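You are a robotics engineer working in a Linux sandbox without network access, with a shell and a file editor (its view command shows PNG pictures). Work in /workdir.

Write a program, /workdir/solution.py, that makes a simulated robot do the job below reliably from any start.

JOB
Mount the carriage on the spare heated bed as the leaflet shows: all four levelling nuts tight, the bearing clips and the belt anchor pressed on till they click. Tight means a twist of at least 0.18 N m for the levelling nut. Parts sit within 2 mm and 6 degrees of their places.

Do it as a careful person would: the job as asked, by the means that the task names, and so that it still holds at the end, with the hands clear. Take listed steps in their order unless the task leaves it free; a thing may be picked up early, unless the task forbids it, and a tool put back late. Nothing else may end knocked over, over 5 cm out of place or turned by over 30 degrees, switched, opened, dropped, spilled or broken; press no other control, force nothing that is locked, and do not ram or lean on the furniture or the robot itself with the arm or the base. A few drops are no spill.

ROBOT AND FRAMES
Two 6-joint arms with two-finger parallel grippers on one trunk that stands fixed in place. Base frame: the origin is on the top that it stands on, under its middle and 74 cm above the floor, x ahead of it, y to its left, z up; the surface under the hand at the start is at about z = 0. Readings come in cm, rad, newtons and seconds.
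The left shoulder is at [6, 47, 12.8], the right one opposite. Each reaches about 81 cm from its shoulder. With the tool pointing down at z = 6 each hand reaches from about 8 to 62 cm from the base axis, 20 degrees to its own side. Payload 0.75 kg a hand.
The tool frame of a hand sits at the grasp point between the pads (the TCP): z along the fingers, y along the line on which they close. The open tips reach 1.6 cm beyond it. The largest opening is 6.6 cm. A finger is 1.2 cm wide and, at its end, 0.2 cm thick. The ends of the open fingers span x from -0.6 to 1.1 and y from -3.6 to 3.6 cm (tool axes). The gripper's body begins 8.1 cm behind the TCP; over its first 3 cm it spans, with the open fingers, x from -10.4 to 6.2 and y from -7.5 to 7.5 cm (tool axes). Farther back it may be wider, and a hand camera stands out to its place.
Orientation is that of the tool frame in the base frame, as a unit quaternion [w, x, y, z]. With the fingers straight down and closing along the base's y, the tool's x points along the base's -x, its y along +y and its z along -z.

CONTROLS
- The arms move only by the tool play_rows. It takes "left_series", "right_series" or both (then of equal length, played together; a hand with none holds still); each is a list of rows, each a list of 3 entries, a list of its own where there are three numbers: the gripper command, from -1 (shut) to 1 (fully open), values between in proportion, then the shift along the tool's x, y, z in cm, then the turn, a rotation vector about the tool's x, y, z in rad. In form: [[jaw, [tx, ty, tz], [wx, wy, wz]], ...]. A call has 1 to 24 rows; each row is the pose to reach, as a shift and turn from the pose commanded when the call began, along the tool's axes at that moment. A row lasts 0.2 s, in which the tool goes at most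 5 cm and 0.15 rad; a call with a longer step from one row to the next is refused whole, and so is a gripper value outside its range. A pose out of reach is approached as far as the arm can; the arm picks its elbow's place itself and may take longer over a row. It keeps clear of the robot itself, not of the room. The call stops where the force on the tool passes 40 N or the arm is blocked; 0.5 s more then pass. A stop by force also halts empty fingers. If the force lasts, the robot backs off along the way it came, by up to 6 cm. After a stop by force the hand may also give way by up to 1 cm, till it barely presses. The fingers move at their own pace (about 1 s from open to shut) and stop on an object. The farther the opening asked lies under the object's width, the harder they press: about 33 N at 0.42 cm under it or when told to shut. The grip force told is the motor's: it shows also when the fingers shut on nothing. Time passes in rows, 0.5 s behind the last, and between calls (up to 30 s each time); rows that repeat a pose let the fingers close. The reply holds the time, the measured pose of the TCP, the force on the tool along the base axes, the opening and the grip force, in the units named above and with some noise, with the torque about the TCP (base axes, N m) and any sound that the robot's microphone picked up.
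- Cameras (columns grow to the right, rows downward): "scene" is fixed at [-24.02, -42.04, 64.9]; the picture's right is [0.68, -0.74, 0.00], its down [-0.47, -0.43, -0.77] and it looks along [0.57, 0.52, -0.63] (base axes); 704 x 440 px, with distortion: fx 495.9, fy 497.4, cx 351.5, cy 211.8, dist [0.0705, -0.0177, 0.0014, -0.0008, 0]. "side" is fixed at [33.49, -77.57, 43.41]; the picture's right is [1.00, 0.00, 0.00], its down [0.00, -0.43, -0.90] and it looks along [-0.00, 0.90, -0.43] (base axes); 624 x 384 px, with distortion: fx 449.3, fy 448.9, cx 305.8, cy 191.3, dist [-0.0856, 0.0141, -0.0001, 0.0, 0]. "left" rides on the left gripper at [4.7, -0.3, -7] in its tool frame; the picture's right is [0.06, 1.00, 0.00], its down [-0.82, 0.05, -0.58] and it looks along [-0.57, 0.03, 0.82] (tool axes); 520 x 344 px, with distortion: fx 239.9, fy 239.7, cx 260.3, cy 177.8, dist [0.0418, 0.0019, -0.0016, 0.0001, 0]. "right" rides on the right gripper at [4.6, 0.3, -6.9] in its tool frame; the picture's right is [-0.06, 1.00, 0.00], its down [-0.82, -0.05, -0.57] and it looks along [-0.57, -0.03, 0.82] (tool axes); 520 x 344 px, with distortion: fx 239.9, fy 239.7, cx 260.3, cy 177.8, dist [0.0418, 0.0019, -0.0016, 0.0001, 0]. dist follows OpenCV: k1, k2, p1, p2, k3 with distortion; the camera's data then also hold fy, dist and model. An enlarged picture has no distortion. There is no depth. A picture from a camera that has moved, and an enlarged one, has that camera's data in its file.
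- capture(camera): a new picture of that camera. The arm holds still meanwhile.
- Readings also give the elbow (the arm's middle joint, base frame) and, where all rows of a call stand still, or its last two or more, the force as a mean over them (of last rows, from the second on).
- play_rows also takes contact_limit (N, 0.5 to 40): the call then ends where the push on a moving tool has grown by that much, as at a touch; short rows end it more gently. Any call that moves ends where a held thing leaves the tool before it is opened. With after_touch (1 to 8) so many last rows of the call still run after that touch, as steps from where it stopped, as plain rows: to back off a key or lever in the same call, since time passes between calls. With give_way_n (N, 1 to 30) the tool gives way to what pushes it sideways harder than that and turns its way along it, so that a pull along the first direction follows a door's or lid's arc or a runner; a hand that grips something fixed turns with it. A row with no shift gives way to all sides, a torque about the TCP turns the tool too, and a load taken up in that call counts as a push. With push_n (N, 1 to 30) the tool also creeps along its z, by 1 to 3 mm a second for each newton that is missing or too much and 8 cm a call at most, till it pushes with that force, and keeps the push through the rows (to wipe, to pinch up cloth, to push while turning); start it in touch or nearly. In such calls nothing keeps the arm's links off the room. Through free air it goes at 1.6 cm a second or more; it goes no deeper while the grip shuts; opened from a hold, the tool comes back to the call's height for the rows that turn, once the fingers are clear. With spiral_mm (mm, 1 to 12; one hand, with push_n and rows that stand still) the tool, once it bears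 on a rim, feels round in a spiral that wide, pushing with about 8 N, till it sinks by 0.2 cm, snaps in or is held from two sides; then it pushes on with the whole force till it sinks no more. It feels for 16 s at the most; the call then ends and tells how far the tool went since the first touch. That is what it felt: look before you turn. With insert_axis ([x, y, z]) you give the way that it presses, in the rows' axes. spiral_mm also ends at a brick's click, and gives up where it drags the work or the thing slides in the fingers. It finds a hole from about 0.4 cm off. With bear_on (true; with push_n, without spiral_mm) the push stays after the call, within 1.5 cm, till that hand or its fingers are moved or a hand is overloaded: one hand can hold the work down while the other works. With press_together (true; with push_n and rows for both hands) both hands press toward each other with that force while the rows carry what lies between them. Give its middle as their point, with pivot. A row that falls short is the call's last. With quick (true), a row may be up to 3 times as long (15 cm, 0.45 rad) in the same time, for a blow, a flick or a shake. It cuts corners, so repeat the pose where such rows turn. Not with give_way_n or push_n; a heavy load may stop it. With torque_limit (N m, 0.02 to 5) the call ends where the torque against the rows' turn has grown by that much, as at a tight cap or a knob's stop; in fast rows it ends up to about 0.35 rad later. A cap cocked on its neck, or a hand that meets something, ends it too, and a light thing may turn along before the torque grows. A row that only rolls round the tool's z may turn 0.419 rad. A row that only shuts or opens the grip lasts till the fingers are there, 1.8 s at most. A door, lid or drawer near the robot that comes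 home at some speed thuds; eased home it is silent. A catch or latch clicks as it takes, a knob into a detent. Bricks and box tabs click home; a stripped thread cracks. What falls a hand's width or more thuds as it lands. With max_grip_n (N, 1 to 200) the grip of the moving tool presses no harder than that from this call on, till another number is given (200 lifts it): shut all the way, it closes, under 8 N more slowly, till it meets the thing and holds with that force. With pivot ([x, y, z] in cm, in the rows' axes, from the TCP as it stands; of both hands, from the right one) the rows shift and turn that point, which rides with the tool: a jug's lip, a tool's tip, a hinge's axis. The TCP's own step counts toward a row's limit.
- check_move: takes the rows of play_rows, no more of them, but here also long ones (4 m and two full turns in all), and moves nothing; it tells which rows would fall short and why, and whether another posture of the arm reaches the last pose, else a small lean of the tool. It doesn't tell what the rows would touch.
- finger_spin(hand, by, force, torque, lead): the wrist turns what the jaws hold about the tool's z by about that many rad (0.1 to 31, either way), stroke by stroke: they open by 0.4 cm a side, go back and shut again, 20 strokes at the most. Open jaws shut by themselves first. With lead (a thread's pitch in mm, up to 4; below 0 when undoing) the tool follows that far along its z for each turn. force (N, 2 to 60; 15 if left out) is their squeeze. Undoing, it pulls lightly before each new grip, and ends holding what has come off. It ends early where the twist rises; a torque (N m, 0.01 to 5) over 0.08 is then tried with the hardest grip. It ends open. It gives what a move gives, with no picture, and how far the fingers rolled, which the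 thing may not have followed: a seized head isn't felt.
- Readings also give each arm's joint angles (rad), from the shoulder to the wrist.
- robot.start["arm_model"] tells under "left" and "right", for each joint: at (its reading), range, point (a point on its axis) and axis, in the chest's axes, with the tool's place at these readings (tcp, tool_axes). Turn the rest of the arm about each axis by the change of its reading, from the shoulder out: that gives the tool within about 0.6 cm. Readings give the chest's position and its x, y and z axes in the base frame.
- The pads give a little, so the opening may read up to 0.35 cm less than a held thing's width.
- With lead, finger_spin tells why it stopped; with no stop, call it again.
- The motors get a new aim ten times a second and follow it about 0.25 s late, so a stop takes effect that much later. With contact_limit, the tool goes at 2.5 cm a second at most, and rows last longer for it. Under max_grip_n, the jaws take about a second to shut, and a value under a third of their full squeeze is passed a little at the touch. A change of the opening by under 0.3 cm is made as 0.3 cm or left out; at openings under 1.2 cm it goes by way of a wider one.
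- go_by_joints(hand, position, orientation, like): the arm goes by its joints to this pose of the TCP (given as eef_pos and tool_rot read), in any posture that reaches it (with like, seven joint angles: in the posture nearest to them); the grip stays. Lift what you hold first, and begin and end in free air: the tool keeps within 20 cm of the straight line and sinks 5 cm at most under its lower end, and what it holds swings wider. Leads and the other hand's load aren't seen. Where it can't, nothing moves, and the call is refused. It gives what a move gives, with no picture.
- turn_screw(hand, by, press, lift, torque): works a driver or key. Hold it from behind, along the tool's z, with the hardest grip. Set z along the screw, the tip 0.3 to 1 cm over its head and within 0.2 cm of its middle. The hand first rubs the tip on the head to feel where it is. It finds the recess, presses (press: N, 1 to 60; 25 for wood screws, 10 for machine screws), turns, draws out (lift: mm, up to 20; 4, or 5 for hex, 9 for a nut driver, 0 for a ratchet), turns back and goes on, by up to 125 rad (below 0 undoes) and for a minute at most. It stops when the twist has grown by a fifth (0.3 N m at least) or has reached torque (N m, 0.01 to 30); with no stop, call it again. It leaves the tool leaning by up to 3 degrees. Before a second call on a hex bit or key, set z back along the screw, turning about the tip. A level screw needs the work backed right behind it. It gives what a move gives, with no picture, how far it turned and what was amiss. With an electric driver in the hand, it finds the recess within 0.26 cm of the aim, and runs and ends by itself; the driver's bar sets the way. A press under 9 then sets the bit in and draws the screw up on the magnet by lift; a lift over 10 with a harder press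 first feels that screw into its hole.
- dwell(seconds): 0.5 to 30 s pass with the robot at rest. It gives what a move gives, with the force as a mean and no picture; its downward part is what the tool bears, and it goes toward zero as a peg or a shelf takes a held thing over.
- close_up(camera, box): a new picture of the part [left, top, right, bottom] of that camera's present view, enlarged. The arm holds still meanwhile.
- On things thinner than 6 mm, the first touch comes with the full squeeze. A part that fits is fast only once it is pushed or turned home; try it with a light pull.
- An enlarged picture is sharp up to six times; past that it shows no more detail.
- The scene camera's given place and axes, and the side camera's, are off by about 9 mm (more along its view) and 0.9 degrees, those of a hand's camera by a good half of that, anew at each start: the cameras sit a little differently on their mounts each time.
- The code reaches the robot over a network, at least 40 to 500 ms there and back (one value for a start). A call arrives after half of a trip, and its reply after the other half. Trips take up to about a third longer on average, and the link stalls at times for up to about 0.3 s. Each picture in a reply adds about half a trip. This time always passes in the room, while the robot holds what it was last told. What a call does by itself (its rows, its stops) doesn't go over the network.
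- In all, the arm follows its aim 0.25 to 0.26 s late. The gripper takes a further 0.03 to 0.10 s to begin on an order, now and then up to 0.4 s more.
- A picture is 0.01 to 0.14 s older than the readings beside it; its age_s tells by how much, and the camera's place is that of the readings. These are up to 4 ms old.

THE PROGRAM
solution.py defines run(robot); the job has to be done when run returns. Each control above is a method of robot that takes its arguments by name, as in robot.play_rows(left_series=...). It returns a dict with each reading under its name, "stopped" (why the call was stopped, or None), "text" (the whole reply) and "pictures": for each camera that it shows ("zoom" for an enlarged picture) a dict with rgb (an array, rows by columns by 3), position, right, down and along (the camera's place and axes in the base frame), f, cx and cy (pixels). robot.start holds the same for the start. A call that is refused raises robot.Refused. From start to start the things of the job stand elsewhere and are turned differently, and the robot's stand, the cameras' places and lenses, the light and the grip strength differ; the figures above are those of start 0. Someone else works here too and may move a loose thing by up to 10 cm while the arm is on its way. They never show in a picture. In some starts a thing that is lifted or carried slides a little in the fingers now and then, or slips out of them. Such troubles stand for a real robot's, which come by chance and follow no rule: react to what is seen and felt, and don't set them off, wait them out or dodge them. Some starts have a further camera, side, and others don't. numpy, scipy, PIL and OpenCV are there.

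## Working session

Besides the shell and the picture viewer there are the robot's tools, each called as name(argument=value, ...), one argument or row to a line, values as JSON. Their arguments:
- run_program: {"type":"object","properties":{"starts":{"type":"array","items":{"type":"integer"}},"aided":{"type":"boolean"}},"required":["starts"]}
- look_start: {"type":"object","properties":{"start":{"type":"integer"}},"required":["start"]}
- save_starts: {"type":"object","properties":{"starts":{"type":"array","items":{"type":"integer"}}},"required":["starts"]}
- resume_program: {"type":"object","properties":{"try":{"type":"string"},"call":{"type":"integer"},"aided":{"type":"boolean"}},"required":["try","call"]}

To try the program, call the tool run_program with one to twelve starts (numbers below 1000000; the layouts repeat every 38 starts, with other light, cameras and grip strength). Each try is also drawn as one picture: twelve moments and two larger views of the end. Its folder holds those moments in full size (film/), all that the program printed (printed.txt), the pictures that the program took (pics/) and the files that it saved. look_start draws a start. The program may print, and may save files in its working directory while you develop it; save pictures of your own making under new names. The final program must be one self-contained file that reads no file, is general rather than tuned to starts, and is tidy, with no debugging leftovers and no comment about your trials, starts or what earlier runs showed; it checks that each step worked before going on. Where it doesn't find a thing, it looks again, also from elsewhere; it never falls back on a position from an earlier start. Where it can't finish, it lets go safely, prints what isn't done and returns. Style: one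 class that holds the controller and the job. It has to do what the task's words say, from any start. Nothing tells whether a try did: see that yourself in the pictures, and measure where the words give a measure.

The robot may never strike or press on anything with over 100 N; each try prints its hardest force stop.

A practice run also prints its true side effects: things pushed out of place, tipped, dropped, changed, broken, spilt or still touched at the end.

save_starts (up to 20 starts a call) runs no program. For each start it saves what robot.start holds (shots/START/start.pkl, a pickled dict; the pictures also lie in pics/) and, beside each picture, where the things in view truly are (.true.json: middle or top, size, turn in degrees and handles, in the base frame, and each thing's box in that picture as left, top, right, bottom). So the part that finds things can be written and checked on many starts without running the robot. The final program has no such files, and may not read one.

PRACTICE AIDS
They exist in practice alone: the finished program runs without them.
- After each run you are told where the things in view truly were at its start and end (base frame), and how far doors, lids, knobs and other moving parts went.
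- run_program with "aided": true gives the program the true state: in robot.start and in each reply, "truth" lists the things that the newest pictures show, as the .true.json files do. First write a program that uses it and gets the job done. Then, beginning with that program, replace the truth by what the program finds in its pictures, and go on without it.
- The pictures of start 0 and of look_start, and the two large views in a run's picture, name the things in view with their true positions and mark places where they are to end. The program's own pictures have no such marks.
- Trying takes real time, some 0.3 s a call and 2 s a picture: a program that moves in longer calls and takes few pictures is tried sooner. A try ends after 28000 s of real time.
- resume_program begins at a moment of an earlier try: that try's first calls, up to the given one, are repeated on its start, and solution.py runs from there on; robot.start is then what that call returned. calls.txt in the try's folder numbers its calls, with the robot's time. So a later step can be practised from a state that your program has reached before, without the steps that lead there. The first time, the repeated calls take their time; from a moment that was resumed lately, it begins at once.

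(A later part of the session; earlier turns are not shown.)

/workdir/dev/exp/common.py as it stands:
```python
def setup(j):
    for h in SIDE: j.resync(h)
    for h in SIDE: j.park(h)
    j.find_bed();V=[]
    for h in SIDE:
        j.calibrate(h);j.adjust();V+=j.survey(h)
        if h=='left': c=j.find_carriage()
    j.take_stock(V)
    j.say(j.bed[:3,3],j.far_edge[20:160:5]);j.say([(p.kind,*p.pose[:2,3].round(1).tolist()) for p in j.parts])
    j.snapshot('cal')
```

```bash
cd /workdir; ls; wc -l src/*.py; cat mk.sh clean.sh
```

```text
clean.sh
dev
mk.sh
pics
runs
shots
solution.py
src
src_036
src_040
src_042
src_043
src_045
src_046
src_047
src_049
start0
v
   174 src/a_geometry.py
   174 src/b_shapes.py
   409 src/c_vision.py
   468 src/d_control.py
    85 src/e_find.py
   322 src/f_handle.py
   275 src/g_place.py
  1907 total
#!/bin/bash
cd /workdir; cat src/[a-z]_*.py > dev/job.py; cat dev/job.py dev/trailer.py dev/exp/common.py dev/exp/$1.py > solution.py; python -c "import ast;ast.parse(open('solution.py').read())"; wc -l dev/job.py
#!/bin/bash
cd /workdir; cat src/[a-z]_*.py | grep -v '^ *self\.say(' > solution.py
printf '\n\ndef run(robot):\n    Assembler(robot).work()\n' >> solution.py
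python -c "import solution" && wc -l solution.py; grep -n 'say\|traceback' solution.py
```

```bash
cd /workdir; cat src/g_place.py
```

```text
    def engage(self, hand, seat):
        """Brings the held part into its seat, and presses it on if it snaps. Gives the seat's pose, or None."""
        held = self.arms[hand].held
        kind, self.snapped = KINDS[held.kind], False
        place = self.best_turn(hand, held.kind, held.offset, self.bed @ seat)
        if place is None:
            return None
        seat, level = inv(self.bed) @ place, kind.entry
        if held.rest is CARRIAGE:
            self.carry_level(hand, self.tool(hand) @ held.offset, place @ shift(z=level + 2))
        else:
            self.travel(hand, place @ shift(z=level + 2.2) @ inv(held.offset))
        work = self.gauge(hand, self.bed, (1,))
        if not self.hover(hand, work @ seat @ shift(z=level) @ inv(held.offset), 0.8):
            return None
        # The odds of where the seat truly is, as seen from where the pictures put it. Each miss lowers them there.
        offsets = np.array(list(product(np.arange(-0.4, 0.41, 0.02), repeat=2)))
        bias = CLIP_BIAS * (held.kind == "clip") * inv(held.offset)[:2, 0]
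        odds = (1 + (length(offsets + bias) / 0.12) ** 2) ** -1.5
        for _ in range(14):
            work = self.gauge(hand, work)
            place = work @ seat @ shift(*offsets[odds.argmax()])
            self.trim(hand, held.offset, place @ shift(z=level), 0.04, 0.1 if held.rest.round else 0.005)
            height = self.feel_down(hand, held.offset, place[2, 3] + kind.inside - 0.12) + kind.inside - 0.12
            self.say('stop %.2f' % height, offsets[odds.argmax()], self.tool(hand)[:3, :3].T @ ((self.tool(hand) @ held.offset)[:3, 3] - (work @ seat)[:3, 3]))
            if height < kind.inside and (not kind.snaps or self.snap_on(hand)):
                return work @ seat
            landed = (inv(work @ seat) @ self.tool(hand) @ held.offset)[:2, 3]
            play = kind.play[::-1] if height > kind.entry + 0.1 else kind.play
            odds *= 1 - 0.8 * np.exp(-length((offsets - landed) / play) ** 2)
            level = np.clip(height, kind.entry - 0.15, kind.entry + 0.3)
            self.sink(hand, min(height - level, 0) - 0.55)
            self.relax(hand)
        self.line(hand, shift(z=3) @ self.tool(hand), speed=6)
        return None

    def snap_on(self, hand):
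        """Presses the held part harder and harder until it clicks, and then home. Tells whether it stays on."""
        for force in (10, 16, 22, 27, 31, 34):
            self.press(hand, force)
            self.say('press', force, (self.tool(hand) @ self.arms[hand].held.offset)[:3, 3], self.state[hand + '_wrist_force'], self.snapped)
            if self.snapped:
                self.press(hand, force)
                self.say('home', force, (self.tool(hand) @ self.arms[hand].held.offset)[:3, 3], self.state[hand + '_wrist_force'], self.snapped)
                break
        self.relax(hand)
        return self.snapped

    def level_tips(self, hand, low, high):
        """Brings the open fingertips between two heights."""
        for _ in range(6):
            height = apply(self.tool(hand), TIP)[2]
            if low < height < high:
                return
            if height > high:
                self.feel_down(hand, shift(*TIP), high - 0.15, 0.15)
            else:
                self.sink(hand, height - min(high, low + 0.4))
            self.relax(hand)

    def grip_nut(self, hand, nut, place):
        """Takes a new hold of a nut on its stud, with the wrist wound back. Gives the nut's pose, or None."""
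        for _ in range(6):
            self.set_jaws(hand, NUT_OPENING)
            plate = self.bed[2, 3] + PLATE_HEIGHT + (0.3 if self.joints(hand)[2] > STEADY_ELBOW else 0.7)
            self.level_tips(hand, plate, plate + 4)
            if abs(self.joints(hand)[5] - SIDE[hand] * ROLL) > 0.05:
                self.roll(hand, -ROLL)
            view = self.look(hand, place[:3, 3], 2)
            seen = self.sight(view, nut, place)
            if seen is None:
                nearby = Record(kind="nut", rest=nut.rest, pose=place)
                place = nearby.pose if self.refit(view, nearby) else place
                continue
            place = shift(*seen[:3, 3])
            goal = shift(*seen[:2, 3], seen[2, 3] + 0.4) @ turn(Z, heading(self.tool(hand))) @ turn(X, np.pi)
            self.trim(hand, shift(0.28, 0, TIP[2]), goal, 0.1, 0.1)
            self.level_tips(hand, seen[2, 3] + 0.25, seen[2, 3] + 0.6)
            self.set_jaws(hand, 0)
            self.say('  grip', (inv(self.tool(hand)) @ place)[:3, 3], self.width(hand))
            if 3 < self.width(hand) < 3.5 and 0.17 < apply(self.tool(hand), TIP)[2] - seen[2, 3] < 0.68:
                return place
        return None

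    def tighten(self, hand, place):
        """Turns a gripped nut on in small steps, up to TWIST. Gives the greatest twist that it has taken.

        A twist doesn't count if the fingertips have come so low that they may have caught on the carriage.
        """
        twists = []
        for angle in np.arange(0.12, 1.3, 0.12):
            self.roll(hand, angle - ROLL, 0.07)
            torque = self.send(hand, [self.arms[hand].command] * 4)[hand + "_wrist_torque"][2]
            lag = abs(self.joints(hand)[5] - self.arms[hand].command[5])
            twists.append((torque + WRIST_STIFFNESS * lag) / 2 - WRIST_FRICTION)
            if twists[-1] > TWIST or twists[-1] < max(twists) - 0.2 or self.width(hand) < 3.1:
                break
        self.say('tighten', np.array(twists), torque, lag, self.width(hand), apply(self.tool(hand), TIP)[2] - place[2, 3])
        return max(twists) if apply(self.tool(hand), TIP)[2] > place[2, 3] + 0.1 else 0

    def screw_down(self, nut):
        """Screws a nut tight with the hand that is less stretched there. Tells whether it is on its stud."""
        place = self.bed @ nut.pose @ shift(z=0.4)
        tools = [place @ grip.tool for grip in self.grips("nut", nut.rest, True) if grip.style[0] == 0]
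        options = [(hand, self.solve(hand, tool), tool) for hand, tool in product(SIDE, tools)]
        hand, _, tool = max((option for option in options if option[1] is not None),
                            key=lambda option: option[1][2] + SIDE[option[0]] * option[1][5] / 10)
        for _ in range(3):
            self.arms[hand].opening = NUT_OPENING
            self.travel(hand, shift(z=2.5) @ tool)
            if self.hover(hand, tool, 1.2) and self.wind(hand, nut, place):
                return True
            if self.misfit(hand, nut) is None:
                return False
        raise RuntimeError("a nut stays loose on its stud")

    def wind(self, hand, nut, place):
        """Turns a nut down its stud, stroke by stroke, and lets it go. Tells whether it is tight."""
        seated, twist, lowest = False, 0, None
        for stroke in range(24):
            place = self.grip_nut(hand, nut, place)
            if place is None:
                break
            if lowest is not None and place[2, 3] > lowest[2, 3] + 0.3:
                place = self.reseat_bed(hand, place, lowest @ turn(Z, 2.4 * stroke) @ shift(0.1))
                continue
            lowest = place
            if seated:
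                twist = self.tighten(hand, place)
                seated = twist > 0.1
                if twist > TWIST:
                    break
            else:
                # A light push keeps the turning hand from lifting the bed out of its nest.
                self.press(hand, 1.5)
                reply = self.roll(hand, ROLL, torque_limit=0.12)
                seated = "torque" in (reply["stopped"] or "")
                self.say('stroke', seated, (inv(self.tool(hand)) @ place)[:3, 3], self.joints(hand)[5].round(2), self.width(hand), reply[hand + '_wrist_torque'])
                self.relax(hand)
        self.let_go(hand)
        return twist > TWIST

    def reseat_bed(self, hand, place, home):
        """Guides a bed that rides on the rim of its nest back in, by a gripped nut. Gives the nut's new pose."""
        offset = inv(self.tool(hand)) @ place
        self.say('RIDING', place[:3, 3] - home[:3, 3])
        self.sink(hand, -0.15)
        self.trim(hand, offset, shift(*home[:2, 3], (self.tool(hand) @ offset)[2, 3]), 0.05, 0.1)
        self.feel_down(hand, offset, home[2, 3] - 0.1)
        self.relax(hand)
        return shift(*(self.tool(hand) @ offset)[:3, 3])

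    def sight(self, view, part, place):
        """Where a picture shows a part that should be on the work at about a place, or None."""
        others = [solid for other in self.mounted for solid in moved(inv(part.pose) @ other.pose, other.rest.solids)]
        body = shape(part.rest.solids, others + moved(inv(part.pose), SOLIDS["bed"]))
        # A bearing that has caught on a stop of its cradle shows that by its slant.
        turns = (0.15, 0.001, 0.01) if part.kind == "bearing" else (0.03, 0.03, 0.03)
        fit = max((track_part(view, part.rest, body, place, (0.3, 0.3, 0.15, *turns), reaches)
                   for reaches in ((4, 3, 2), (14, 8, 4, 2))), key=lambda fit: fit.count)
        self.say('sight', part.kind, '%.2f/%d' % (fit.score, fit.count), untwist(inv(self.bed @ part.pose) @ fit.pose) * [1, 1, 1, 57, 57, 57])
        found = fit.score > 0.7 * KINDS[part.kind].score and length(fit.pose[:3, 3] - place[:3, 3]) < 0.7
        return fit.pose if found else None

    def misfit(self, hand, part):
        """The shift and turn of a part from its seat, seen against the work round it; None if it isn't there."""
        seat = self.bed @ part.pose
        for zoom in (1, 1, 1) if part.rest is CARRIAGE else (1.5, 2.5, 1):
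            view = self.look(hand, seat[:3, 3], zoom)
            around = Record(**{**vars(view), "free": view.free & ~silhouette(view, seat, part.rest.hulls, 8)})
            work = track_shape(around, self.work_shape(part.kind), self.bed, (0.3, 0.3, 0.15, 0.01, 0.01, 0.01),
                               (10, 6, 3, 2))
            place = (work.pose if work.score > 0.5 else self.bed) @ part.pose
            seen = self.sight(view, part, place)
            if seen is not None:
                error = untwist(inv(place) @ seen)
                self.say('misfit', part.kind, '%.2f/%d' % (work.score, work.count), error * [1, 1, 1, 57, 57, 57])
                return error
            self.line(hand, shift(z=1) @ self.tool(hand) @ turn(Z, 0.3))
        return None

    def make_fast(self, hand, part):
        """Tells whether a part that has been let go sits as it should: a nut tight, and any other in its place."""
        if part.kind == "nut":
            return self.screw_down(part)
        if KINDS[part.kind].snaps:
            return self.snapped
        error = self.misfit(hand, part)
        return (error is not None and (np.abs(error[:3]) < KINDS[part.kind].leeway).all()
                and tilt(twist(error)) < 3.3 * DEG)

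    def fit_part(self, hand, seat):
        """Puts the held part in its seat. Tells whether it sits there; if not, it goes back on the table."""
        held = self.arms[hand].held
        place = self.engage(hand, seat)
        if place is not None:
            if held.kind in ("spacer", "carriage"):
                self.line(hand, place @ shift(z=0.5) @ inv(held.offset), speed=4)
            if held.kind in ("carriage", "nut"):
                self.feel_down(hand, held.offset, place[2, 3] - 0.3)
            self.relax(hand)
            self.let_go(hand)
            part = Record(kind=held.kind, rest=held.rest, pose=seat)
            if self.make_fast(hand, part):
                self.say('== fitted', held.kind)
                self.mounted.append(part)
                return True
            self.say('AMISS', held.kind)
            part.pose, held.grip.tool, held.grip.skew = place, inv(held.offset), np.eye(4)
            if held.kind == "nut" or not self.grasp(hand, part, held.grip):
                self.look_for(hand, part)
                return False
            self.arms[hand].held.origin = held.origin
        self.say('SET ASIDE', held.kind)
        self.put_down(hand, {})
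        return False

    # ---- the job

    def mount_part(self, kind, seat):
        for _ in range(6):
            try:
                if self.fit_part(self.fetch(kind, seat), seat):
                    return
            except InterruptedError as slip:
                self.say('SLIP', slip)
                hand = next(hand for hand, arm in self.arms.items() if arm.held)
                part = Record(kind=kind, pose=self.tool(hand) @ self.arms[hand].held.offset)
                self.let_go(hand)
                self.look_for(hand, part)
        raise RuntimeError(f"a {kind} could not be fitted")

    def prepare(self):
        """Calibrates both arms and finds the parts."""
        for hand in SIDE:
            self.resync(hand)
        self.park("right")
        self.find_bed()
        views = []
        for hand in SIDE:
            self.calibrate(hand)
            self.adjust()
            views += self.survey(hand)
            if hand == "left":
                self.find_carriage()
        self.take_stock(views)
        self.say(self.bed[:3, 3], [(p.kind[:2], *p.pose[:2, 3].round(1).tolist()) for p in self.parts])

    def clear_hands(self):
        """Sets down what the hands still hold, and takes them out of the way."""
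        for hand, arm in sorted(self.arms.items(), key=lambda item: self.tool(item[0])[2, 3]):
            try:
                if arm.held:
                    self.line(hand, shift(z=3) @ self.tool(hand), speed=6)
                    self.put_down(hand, {})
                elif self.width(hand) > arm.opening + 0.5:
                    self.let_go(hand)
                self.park(hand)
            except (InterruptedError, self.robot.Refused) as trouble:
                arm.held = None
                print(f"The {hand} hand could not be cleared: {trouble}")

    def work(self):
        """Does the whole job, or as much of it as can be done, and ends with the hands clear."""
        try:
            self.prepare()
            for kind, seats in STEPS.items():
                for seat in seats:
                    self.mount_part(kind, seat)
        except (RuntimeError, ValueError, self.robot.Refused) as trouble:
            self.say(traceback.format_exc())
            missing = [kind for kind, seats in STEPS.items() for _ in seats][len(self.mounted):]
            print(f"Not done: {trouble}. Still to be mounted: {', '.join(missing)}.")
        self.clear_hands()
```

```bash
cd /workdir; cat src/d_control.py
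```

```text
# ------------------------------------------------------------------- controller and the job

# How far an arm may be from its drawing: joint zeros, camera seat, and the height and lean of its foot.
ARM_SPREAD = np.r_[0.02, 0.01, 0.01, 0.05, 0.05, 0.08, [1.0] * 3, [0.008] * 3, 0.1, 0.1, 0.1, 0.003, 0.003]
TRAVEL_HEIGHT = 10
JAW_GAP = 1.3
LEANS = (0, 10, -10, 20, -20, 30, -30, 38, -38, 45, -45)
# A part that has tipped over is taken at this lean, and set down leaning the other way.
RIGHTING_LEAN = 38
# In a tight place the jaws may be turned and tipped by so many degrees from a part's faces; it then follows them.
SKEWS = list(product((0, 15, -15), (0, 12, -12)))
ANY_TURN, HALF_TURN = np.arange(0, 360, 15) * DEG, (0, np.pi)
# For each part: the grip that fits it (its spins and leans, the fingertips' height on the part, and where along
# the pads it sits), the turns that leave it the same, the share of its outline that a good fit explains, the
# heights over its seat at which it begins to go in and at which it is surely in, its play there in x and y, and
# whether it snaps on or else how far off its seat a picture may show it.
KINDS = {
    "spacer": Record(spins=(), leans=LEANS[:5], height=0.6, pad=0.3, turns=ANY_TURN, score=0.5,
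                     entry=3.6, inside=3.1, play=(0.1, 0.1), snaps=False, leeway=(0.4, 0.4, 0.4)),
    "carriage": Record(spins=(0, 180), leans=(0,), height=0.12, pad=0.35, turns=HALF_TURN, score=0.6,
                       entry=1.8, inside=1.47, play=(0.1, 0.1), snaps=False, leeway=(0.4, 0.4, 0.3)),
    "nut": Record(spins=(), leans=LEANS[:5], height=0.3, pad=0.3, turns=ANY_TURN, score=0.5,
                  entry=1.4, inside=1.07, play=(0.1, 0.1), snaps=False),
    "bearing": Record(spins=(0, 180), leans=LEANS[:3], height=0.65, pad=0.38, turns=HALF_TURN, score=0.55,
                      entry=0.4, inside=0.18, play=(0.3, 0.06), snaps=False, leeway=(0.25, 0.16, 0.2)),
    "clip": Record(spins=(90, 270), leans=(0,), height=0.8, pad=0.3, turns=HALF_TURN, score=0.6,
                   entry=0.6, inside=0.3, play=(0.2, 0.05), snaps=True),
    "anchor": Record(spins=(0, 90, 180, 270), leans=(0,), height=0.9, pad=0.3, turns=HALF_TURN, score=0.6,
                     entry=0.9, inside=0.3, play=(0.07, 0.07), snaps=True),
}
PLATE_HEIGHT = 2.2
# The steps of the leaflet: each kind of part with its seats in the bed's frame.
STEPS = {"spacer": [shift(x, y) for x, y in STUDS], "carriage": [shift(z=PLATE_HEIGHT)],
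         "nut": [shift(x, y, PLATE_HEIGHT) for x, y in STUDS],
         "bearing": [shift(x, y, PLATE_HEIGHT) for x, y in CRADLES],
         "clip": [shift(x, y, PLATE_HEIGHT) for x, y in CRADLES], "anchor": [shift(z=PLATE_HEIGHT)]}
JOINT_STIFFNESS, WRIST_STIFFNESS, WRIST_FRICTION = 295, 13.3, 0.055
# With the elbow bent less than this, the arm wanders up and down by itself.
STEADY_ELBOW = 0.8
# Its rounded edges make a held clip look so much farther from the camera's side of the hand than it is.
CLIP_BIAS = 0.06
# The share of its width that a rubber spacer keeps between the fingers.
SPACER_SQUASH = 0.875
NUT_OPENING, ROLL, TWIST = 5.0, 2.7, 0.31


class Assembler:
    """Drives the two arms and does the job."""

    def __init__(self, robot):
        self.robot = robot
        self.state = robot.start
        self.pictures = robot.start["pictures"]
        self.arms = {hand: Record(errors=np.zeros(len(ARM_SPREAD)), command=None, opening=FULL_OPENING,
                                  held=None, fingers=None, sightings=[], wood=WOOD, swatches=[]) for hand in SIDE}
        self.bed = None
        self.far_edge = np.full(len(GRID), 50.0)
        self.parts = []
        self.mounted = []
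        self.bare = None
        self.snapped = False
        self.surveys = 0
        self.failures = []

    # ---- readings and calibrated kinematics

    def call(self, control, **arguments):
        reply = getattr(self.robot, control)(**arguments)
        if "left_joint angles" in reply:
            self.state = reply
        for sound in re.findall("snap|click|pop", str(reply.get("heard"))):
            self.snapped = sound != "pop"
        return reply

    def joints(self, hand):
        """The joint readings, refined with the finer reading of the tool's place."""
        joints = np.array(self.state[hand + "_joint angles"])[[0, 1, 3, 4, 5, 6]]
        places = forward(hand, joints + 1e-5 * np.eye(7, 6))[:, :3, 3]
        return joints + 1e-5 * (self.state[hand + "_eef_pos"] - places[6]) @ np.linalg.pinv(places[:6] - places[6])

    def width(self, hand):
        return self.state[hand + "_gripper_width"]

    @staticmethod
    def foot(hand, errors):
        return shift(6, 47 * SIDE[hand]) @ twist(np.r_[errors[12:], 0]) @ shift(-6, -47 * SIDE[hand])

    def tool(self, hand, joints=None, errors=None):
        """The true pose of the tool at some joint readings."""
        joints = self.joints(hand) if joints is None else joints
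        errors = self.arms[hand].errors if errors is None else errors
        return self.foot(hand, errors) @ forward(hand, joints + errors[:6])

    def mount(self, hand, errors=None):
        errors = self.arms[hand].errors if errors is None else errors
        return CAMERA_MOUNT[hand] @ twist(errors[6:12])

    def solve(self, hand, tool, roll=None):
        """The joint readings at which the tool truly has a pose, or None if it is out of reach.

        Coming from a given roll, the wrist stays at the end of its range rather than jump to the other end.
        """
        errors = self.arms[hand].errors
        joints = inverse(hand, inv(self.foot(hand, errors)) @ tool)
        if joints is None:
            return None
        joints = joints - errors[:6]
        if roll is not None:
            joints[5] = np.clip(np.unwrap([roll, joints[5]])[1], *0.999 * JOINT_RANGE[:, 5])
        inside = (joints > JOINT_RANGE[0]).all() and (joints < JOINT_RANGE[1]).all()
        return joints if inside and arm_is_clear(hand, joints) else None

    # ---- motion

    def slack(self, hand, joints):
        held = self.arms[hand].held
        return joint_slack(hand, joints, 0.22 if held and held.kind == "carriage" else 0)

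    def resync(self, hand):
        """Makes the arm's command known again after a call that has changed it by itself."""
        arm, joints = self.arms[hand], self.joints(hand)
        arm.command = joints - np.mean(self.slack(hand, joints), 0)
        target = forward(hand, arm.command)
        try:
            self.call("go_by_joints", hand=hand, position=target[:3, 3].tolist(),
                      orientation=np.roll(Rotation.from_matrix(target[:3, :3]).as_quat(), 1).tolist(),
                      like=self.state[hand + "_joint angles"])
        except self.robot.Refused:
            arm.command = joints

    def send(self, hand, commands):
        """Plays joint commands as rows. Returns the last reply; a stop ends the series."""
        arm = self.arms[hand]
        while True:
            dense = []
            for before, after in zip([arm.command] + commands, commands):
                for count in range(int(np.abs(after - before).max() / 0.15) + 1, 200):
                    between = np.linspace(before, after, count + 1)
                    steps = untwist(inv(forward(hand, between[:-1])) @ forward(hand, between[1:]))
                    if length(steps[:, :3]).max() < 4.5 and length(steps[:, 3:]).max() < 0.14:
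                        break
                dense += list(between[1:])
            batch = np.array_split(np.array(dense), (len(dense) + 19) // 20)[0]
            reply = self.play(hand, untwist(inv(forward(hand, arm.command)) @ forward(hand, batch)), batch[-1])
            commands = dense[len(batch):]
            if reply["stopped"] or not commands:
                return reply

    def play(self, hand, steps, command, **limits):
        """Plays shifts and turns that end at a joint command."""
        arm = self.arms[hand]
        jaw = float(np.clip(2 * arm.opening / FULL_OPENING - 1, -1, 1))
        rows = [[jaw, step[:3], step[3:]] for step in steps.tolist()]
        reply = self.call("play_rows", **{hand + "_series": rows}, **limits)
        arm.command = command
        if reply["stopped"] or "out of reach" in reply["text"]:
            self.resync(hand)
        if "force" in (reply["stopped"] or ""):
            self.note_bump(hand)
        if arm.held and self.width(hand) < arm.held.width - 0.5:
            raise InterruptedError(f"the {arm.held.kind} has slipped out of the {hand} hand")
        return reply

    def note_bump(self, hand):
        """Takes what a hand has met in the air, far ahead, for a leaflet, and keeps clear of it from now on."""
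        x, y, z = apply(self.tool(hand), hand_points(self.width(hand))).T
        if z.min() > 2.5 and x[z.argmin()] > 52:
            near = np.abs(GRID - y[z.argmin()]) < 10
            self.far_edge[near] = np.minimum(self.far_edge[near], (x - 0.48 * z).max() - 1)

    def roll(self, hand, angle, pace=0.41, **limits):
        """Rolls the tool about its own axis to an angle, clockwise from the middle of its range."""
        command = self.arms[hand].command
        way = angle + SIDE[hand] * command[5]
        shares = np.r_[np.linspace(0, 1, int(abs(way) / pace) + 2)[1:], 1]
        steps = np.outer(shares, (0, 0, 0, 0, 0, way))
        return self.play(hand, steps, np.r_[command[:5], -SIDE[hand] * angle], **limits)

    def follow(self, hand, path):
        """Drives the joints through a path of readings, leading each by its friction."""
        arm, here = self.arms[hand], self.joints(hand)
        moving = np.abs(np.array(path) - here).max(0) > 4e-4
        lag, commands, previous = here - arm.command, [], here
        for joints in path:
            rising, falling = self.slack(hand, joints)
            if np.abs(joints - here).max() < 0.1:
                rising, falling = np.minimum(rising, lag), np.maximum(falling, lag)
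            step = (joints - previous) * moving
            lag = np.where(step > 0, rising, np.where(step < 0, falling, lag))
            commands += [] if commands else [here - lag]
            commands.append(joints - lag)
            previous = joints
        self.send(hand, commands)

    @staticmethod
    def eased(rows):
        """Shares of a way that takes about so many rows, beginning and ending gently."""
        time = np.linspace(0, 1, int(1.3 * rows) + 3)[1:]
        return time - 0.7 * np.sin(2 * np.pi * time) / (2 * np.pi)

    def line(self, hand, target, speed=12):
        """Moves the tool straight to a true pose, as far as the arm reaches."""
        start = self.tool(hand)
        step = untwist(inv(start) @ target)
        rows = max(length(step[:3]) / (0.2 * speed), length(step[3:]) / 0.1)
        path = [self.joints(hand)]
        for share in self.eased(rows):
            joints = self.solve(hand, start @ twist(share * step), path[-1][5])
            path += [] if joints is None else [joints]
        if len(path) > 1:
            self.follow(hand, path[1:])

    def swing(self, hand, goal):
        """Moves by the joints to a set of readings."""
        here = self.joints(hand)
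        rows = np.abs((goal - here) / (0.07, 0.07, 0.09, 0.11, 0.11, 0.11)).max()
        self.follow(hand, [here + share * (goal - here) for share in self.eased(rows)])

    def relax(self, hand):
        """Puts each joint's command in the middle of its friction, where the joint doesn't creep."""
        joints = self.joints(hand)
        goal = joints - np.mean(self.slack(hand, joints), 0)
        self.send(hand, list(np.linspace(self.arms[hand].command, goal, 4)[1:]))

    def radius(self, hand):
        return length(self.tool(hand)[:2, 3] - shoulder(hand)[:2])

    def sink(self, hand, depth):
        """Lowers or lifts the tool a little by the shoulder alone, which gives the cleanest path."""
        arm, joints = self.arms[hand], self.joints(hand)
        goal = arm.command.copy()
        goal[1] = joints[1] + depth / self.radius(hand) - self.slack(hand, joints)[int(depth < 0)][1]
        self.send(hand, list(np.linspace(arm.command, goal, 5)[1:]))

    def hover(self, hand, tool, height):
        """Goes to where the shoulder alone can lower the tool by a height into a pose. Tells whether it got there."""
        joints = self.solve(hand, tool)
        if joints is not None:
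            self.line(hand, self.tool(hand, joints - SHOULDER * height / self.radius(hand)), speed=6)
            self.relax(hand)
        return length(self.tool(hand)[:2, 3] - tool[:2, 3]) < 2

    def trim(self, hand, offset, goal, tolerance, twist_tolerance):
        """Steers the wrist until a frame on the tool, lowered by the shoulder, would land on a goal."""
        def miss(joints):
            for _ in range(2):
                joints = joints + SHOULDER * ((self.tool(hand, joints) @ offset)[2, 3] - goal[2, 3]) / radius
            landed = self.tool(hand, joints) @ offset
            return np.r_[goal[:2, 3] - landed[:2, 3], heading(goal @ inv(landed))]

        radius = self.radius(hand)
        for attempt in range(10):
            joints = self.joints(hand)
            error = miss(joints)
            self.say('  trim', error * [1, 1, 57])
            close = max(length(error[:2]) / tolerance, abs(error[2]) / twist_tolerance) < 1 + attempt / 10
            if close or length(error[:2]) > 4:
                break
            step = -np.linalg.solve(jacobian(miss, joints)[:, 3:], error)
            command = self.arms[hand].command + np.r_[0, 0, 0, step] * (1 if length(error[:2]) > 0.15 else 0.7)
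            command[3:] = np.clip(command, *JOINT_RANGE)[3:]
            # The robot ignores very small changes, so the shoulder makes a detour within its friction.
            self.send(hand, [command - 0.005 * SHOULDER, command] * 2)

    def feel_down(self, hand, offset, height, step=0.25):
        """Lowers a frame on the tool to a height, or until it meets something. Tells how far above it stays."""
        def above():
            return (self.tool(hand) @ offset)[2, 3] - height

        self.sink(hand, max(above() - 2 * step, 0.1))
        pressed, softness = 0, max(1, (self.radius(hand) / 46) ** 2)
        while above() > 0.05 and pressed < softness * (0.3 if above() < 3 * step else 0.6):
            before, way = above(), min(step, above() + 0.05)
            command = self.arms[hand].command + SHOULDER * way / self.radius(hand)
            self.send(hand, [command] * 2)
            pressed = max(0, pressed + way - before + above())
            self.say('  feel %.2f %.2f' % (above(), pressed), (self.tool(hand) @ offset)[:2, 3], self.state[hand + '_wrist_force'])
        return above()

    def press(self, hand, force):
        """Pushes straight down with about a force (N), to which the shoulder and the elbow each give their share."""
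        arm, joints = self.arms[hand], self.joints(hand)
        rising, falling = self.slack(hand, joints)
        goal = joints - (rising + (falling - rising) * (1 - SHOULDER) / 2)
        goal += joint_torques(hand, joints, [(5, (0, 0, -force), TIP)]) / JOINT_STIFFNESS
        goal = np.where((0, 1, 1, 0, 0, 0), goal, arm.command)
        self.send(hand, list(np.linspace(arm.command, goal, 4)[1:]) + [goal])

    def clearance(self, tool, opening, blocks=()):
        """Least room between the hand and the table, the trunk, the leaflets and some blocks."""
        points = hand_points(opening)
        margin = np.clip(-0.12 * points[:, 2], 0, 1)
        points = apply(tool, points)
        x, y, z = points.T
        trunk_radius = np.interp(z, (4, 7, 11, 13, 40), (5.1, 4.3, 3.5, 2.3, 7))
        trunk = np.hypot(x + 0.35 * np.maximum(z - 11, 0), y) - trunk_radius
        gaps = [z + 0.3, trunk, np.maximum((np.interp(y, GRID, self.far_edge) - x) * 0.9 + z * 0.43, z - 30)]
        for frame, half, radius, top in blocks:
            local = apply(inv(frame), points)
            gaps.append(np.maximum(beside(local, half) - radius, local[:, 2] - top))
        return (np.min(gaps, 0) - margin).min()

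    def travel(self, hand, target):
        """Goes to a pose by way of a height at which the hand passes over everything."""
        arm, goal = self.arms[hand], self.raised(hand, target, 0)
        for other in SIDE.keys() - {hand}:
            if self.tool(other)[1, 3] * SIDE[other] < 42 and target[1, 3] * SIDE[hand] < 46:
                self.park(other)
        ends = [self.tool(hand), target]
        for height in range(TRAVEL_HEIGHT, 34, 4):
            ways = [self.raised(hand, end, height) for end in ends]
            tools = self.tool(hand, np.linspace(*ways, 15))
            if min(min(self.clearance(tool, arm.opening), tool[2, 3] - 8.5) for tool in tools[1:-1]) > 0.5:
                break
        if ends[0][2, 3] < height - 0.5:
            self.line(hand, self.tool(hand, ways[0]), speed=18)
        self.swing(hand, ways[1])
        if length(ways[1] - goal) > 1e-3:
            self.line(hand, self.tool(hand, goal), speed=18)

    def raised(self, hand, tool, height):
        """Joint readings for a pose lifted to a height, moved toward or from the shoulder as far as need be."""
        inward = unit(shoulder(hand)[:2] - tool[:2, 3])
        for distance in sorted(np.arange(-12, 30, 0.5), key=abs):
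            joints = self.solve(hand, shift(*distance * inward, max(0, height - tool[2, 3])) @ tool)
            if joints is not None:
                return joints
        return self.joints(hand)

    def park(self, hand):
        self.travel(hand, shift(34, 47 * SIDE[hand], 20) @ DOWN)

    # ---- pictures

    def look(self, hand, at=None, zoom=1):
        """A picture from a hand, with the camera's calibrated pose; enlarged round a point if one is given."""
        camera = self.tool(hand) @ self.mount(hand)
        if zoom == 1:
            picture = self.call("capture", camera=hand)["pictures"][hand]
        else:
            whole = make_view(self.pictures[hand])
            whole.pose, size = camera, np.array(whole.free.shape[::-1])
            corner = np.clip(project(whole, np.eye(4), at) - size / zoom / 2, 0, size - size / zoom)
            area = np.r_[corner, corner + size / zoom].astype(int).tolist()
            picture = self.call("close_up", camera=hand, box=area)["pictures"]["zoom"]
        view = make_view(picture, self.arms[hand].wood)
        view.pose, view.tool, view.joints = camera, self.tool(hand), self.joints(hand)
        hulls = [(hull + (0, self.width(hand) / 2, 0)) * (1, side, 1) for hull in FINGER_HULLS for side in (-1, 1)]
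        view.free = 1 - silhouette(view, view.tool, hulls, 3)
        return view

    def viewpoint(self, hand, point, distance, spin=0.0, lean=0.0, way=0.0):
        """A clear tool pose that points at a place from a distance, leaning as little as it must, or None."""
        swing = np.arctan2(*(point - shoulder(hand))[1::-1])
        for out, extra in product(sorted(np.arange(-25, 56, 5) * DEG, key=abs), (0, 0.5, -0.5, 1.2, -1.2)):
            tool = (shift(*point) @ turn(Z, swing) @ turn(Y, -out) @ turn(Z, way) @ turn(Y, -lean)
                    @ turn(Z, spin - swing + extra - way) @ DOWN @ shift(z=-distance))
            if self.solve(hand, tool) is not None and self.clearance(tool, FULL_OPENING) > 1:
                return tool
        return None

    def look_at(self, hand, place, distance, spin=0.0, short=0):
        """Goes and takes a picture of a place, pointing so far short of it. Gives None if the hand can't get there."""
        tool = self.viewpoint(hand, apply(shift(*place[:2]) @ turn(Z, spin), (-short, 0, 0)), distance, spin)
        if tool is None:
            return None
        self.travel(hand, tool)
        return self.look(hand)

    # ---- calibration

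    def see_fingers(self, hand):
        """Measures where the camera sits on the hand from the outline of the open fingers."""
        view = self.look(hand)
        view.free[:] = 1
        fit = track(view, lambda frame: finger_marks(self.width(hand), (inv(frame) @ view.pose)[:3, 3]),
                    view.tool, [1] * 3 + [0.008] * 3, (28, 20, 12, 6, 3, 2))
        if fit.score > 0.7:
            arm = self.arms[hand]
            arm.fingers = Record(seen=inv(view.pose) @ fit.pose, weights=self.whitening(fit.information, 0.005))
            arm.errors[6:12] = untwist(inv(arm.fingers.seen @ CAMERA_MOUNT[hand]))

    @staticmethod
    def whitening(information, floor, noise=0):
        """Weights that turn the error of a fitted pose into numbers of about one."""
        spread = inv(information / 2 + 1e-6 * np.eye(6)) + np.diag([floor] * 3 + [floor / 30] * 3) ** 2 + noise
        return np.linalg.cholesky(inv(spread)).T

    def see_bed(self, hand):
        """Adds to a hand's calibration what it sees from where it is: the bed's pose and the table's colour."""
        def apart(joints):
            return untwist(inv(self.tool(hand, joints) @ self.mount(hand) @ seen) @ fit.pose)

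        arm, view = self.arms[hand], self.look(hand)
        fit = fit_bed(view, self.bed)
        if fit:
            seen = inv(view.pose) @ fit.pose
            wobble = 7e-4 * jacobian(apart, view.joints)
            weights = self.whitening(fit.information, 0.01, wobble @ wobble.T)
            arm.sightings.append((view.joints, seen, weights))
            arm.swatches += list(table_chroma(view, fit.pose))
            arm.wood = np.median(arm.swatches, 0) if len(arm.swatches) > 2000 else WOOD

    def adjust(self):
        """Fits both arms' errors and the bed's place to all that the cameras have measured."""
        def unpack(scaled):
            bed = shift(*scaled[:2] * 3) @ self.bed @ turn(Z, scaled[2] * 0.1)
            return bed, dict(zip(SIDE, scaled[3:].reshape(2, -1) * ARM_SPREAD))

        def misses(scaled):
            bed, errors = unpack(scaled)
            out = [scaled]
            for hand, arm in self.arms.items():
                mount = self.mount(hand, errors[hand])
                if arm.fingers:
                    out.append(arm.fingers.weights @ untwist(inv(mount @ arm.fingers.seen)))
                if arm.sightings:
                    joints, seen, weights = map(np.array, zip(*arm.sightings))
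                    apart = untwist(inv(self.tool(hand, joints, errors[hand]) @ mount @ seen) @ bed)
                    out.append(np.einsum("nij,nj->ni", weights, apart).ravel())
            return np.concatenate(out)

        start = np.concatenate([np.zeros(3)] + [arm.errors / ARM_SPREAD for arm in self.arms.values()])
        start = least_squares(misses, start, max_nfev=6).x
        self.bed, errors = unpack(least_squares(misses, start, loss="soft_l1", f_scale=2, max_nfev=30).x)
        for hand, arm in self.arms.items():
            arm.errors = errors[hand]

    def find_bed(self):
        """Finds the bed with the left hand: where the first pictures show red, or else here and there on the table."""
        places = [guess[:2, 3] for picture in self.pictures.values() for guess in red_places(make_view(picture))[:1]]
        places = [place for place in places if length(place - shoulder("left")[:2]) < 65]
        for place, spin in product(places + list(product((32, 22, 42), (10, 25, -5))), (0, -0.8)):
            for _ in range(2):
                view = self.look_at("left", place, 23, spin, 7)
                reds = red_places(view) if view else []
                fits = [fit for fit in (fit_bed(view, guess) for guess in reds) if fit and tilt(fit.pose) < 0.2]
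                if fits:
                    bed = max(fits, key=lambda fit: fit.count).pose
                    self.bed = shift(*bed[:2, 3], BED_HEIGHT) @ turn(Z, heading(bed) % np.pi)
                    self.far_edge[:] = self.bed[0, 3] + 18
                    return
                if not reds:
                    break
                place = reds[0][:2, 3]
        raise RuntimeError("the bed was not found")

    def calibrate(self, hand):
        arm = self.arms[hand]
        for k, spin in enumerate([0, 0.9, 1.7, 2.5, -2.5, -1.7, -0.9, 0.2, 1.3, 2.1, -2.1, -1.3, -0.4, 0.5]):
            if len(arm.sightings) >= 8 and arm.fingers:
                return
            distance, spin = (13, 19)[k % 2], spin + np.arctan2(*(self.bed[:3, 3] - shoulder(hand))[1::-1])
            tool = self.viewpoint(hand, self.bed[:3, 3], distance, spin)
            aim = self.bed[:3, 3] + (0 if tool is None else 4 * tool[:3, 0] * (1, 1, 0))
            tool = self.viewpoint(hand, aim, distance, spin, 0.2, 2.4 * k)
            if tool is None:
                continue
            self.travel(hand, tool)
            if not arm.fingers:
                self.see_fingers(hand)
            self.see_bed(hand)
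            if len(arm.sightings) == 2:
                self.adjust()
        if len(arm.sightings) < 5:
            raise RuntimeError(f"the {hand} arm could not be calibrated on the bed")
```

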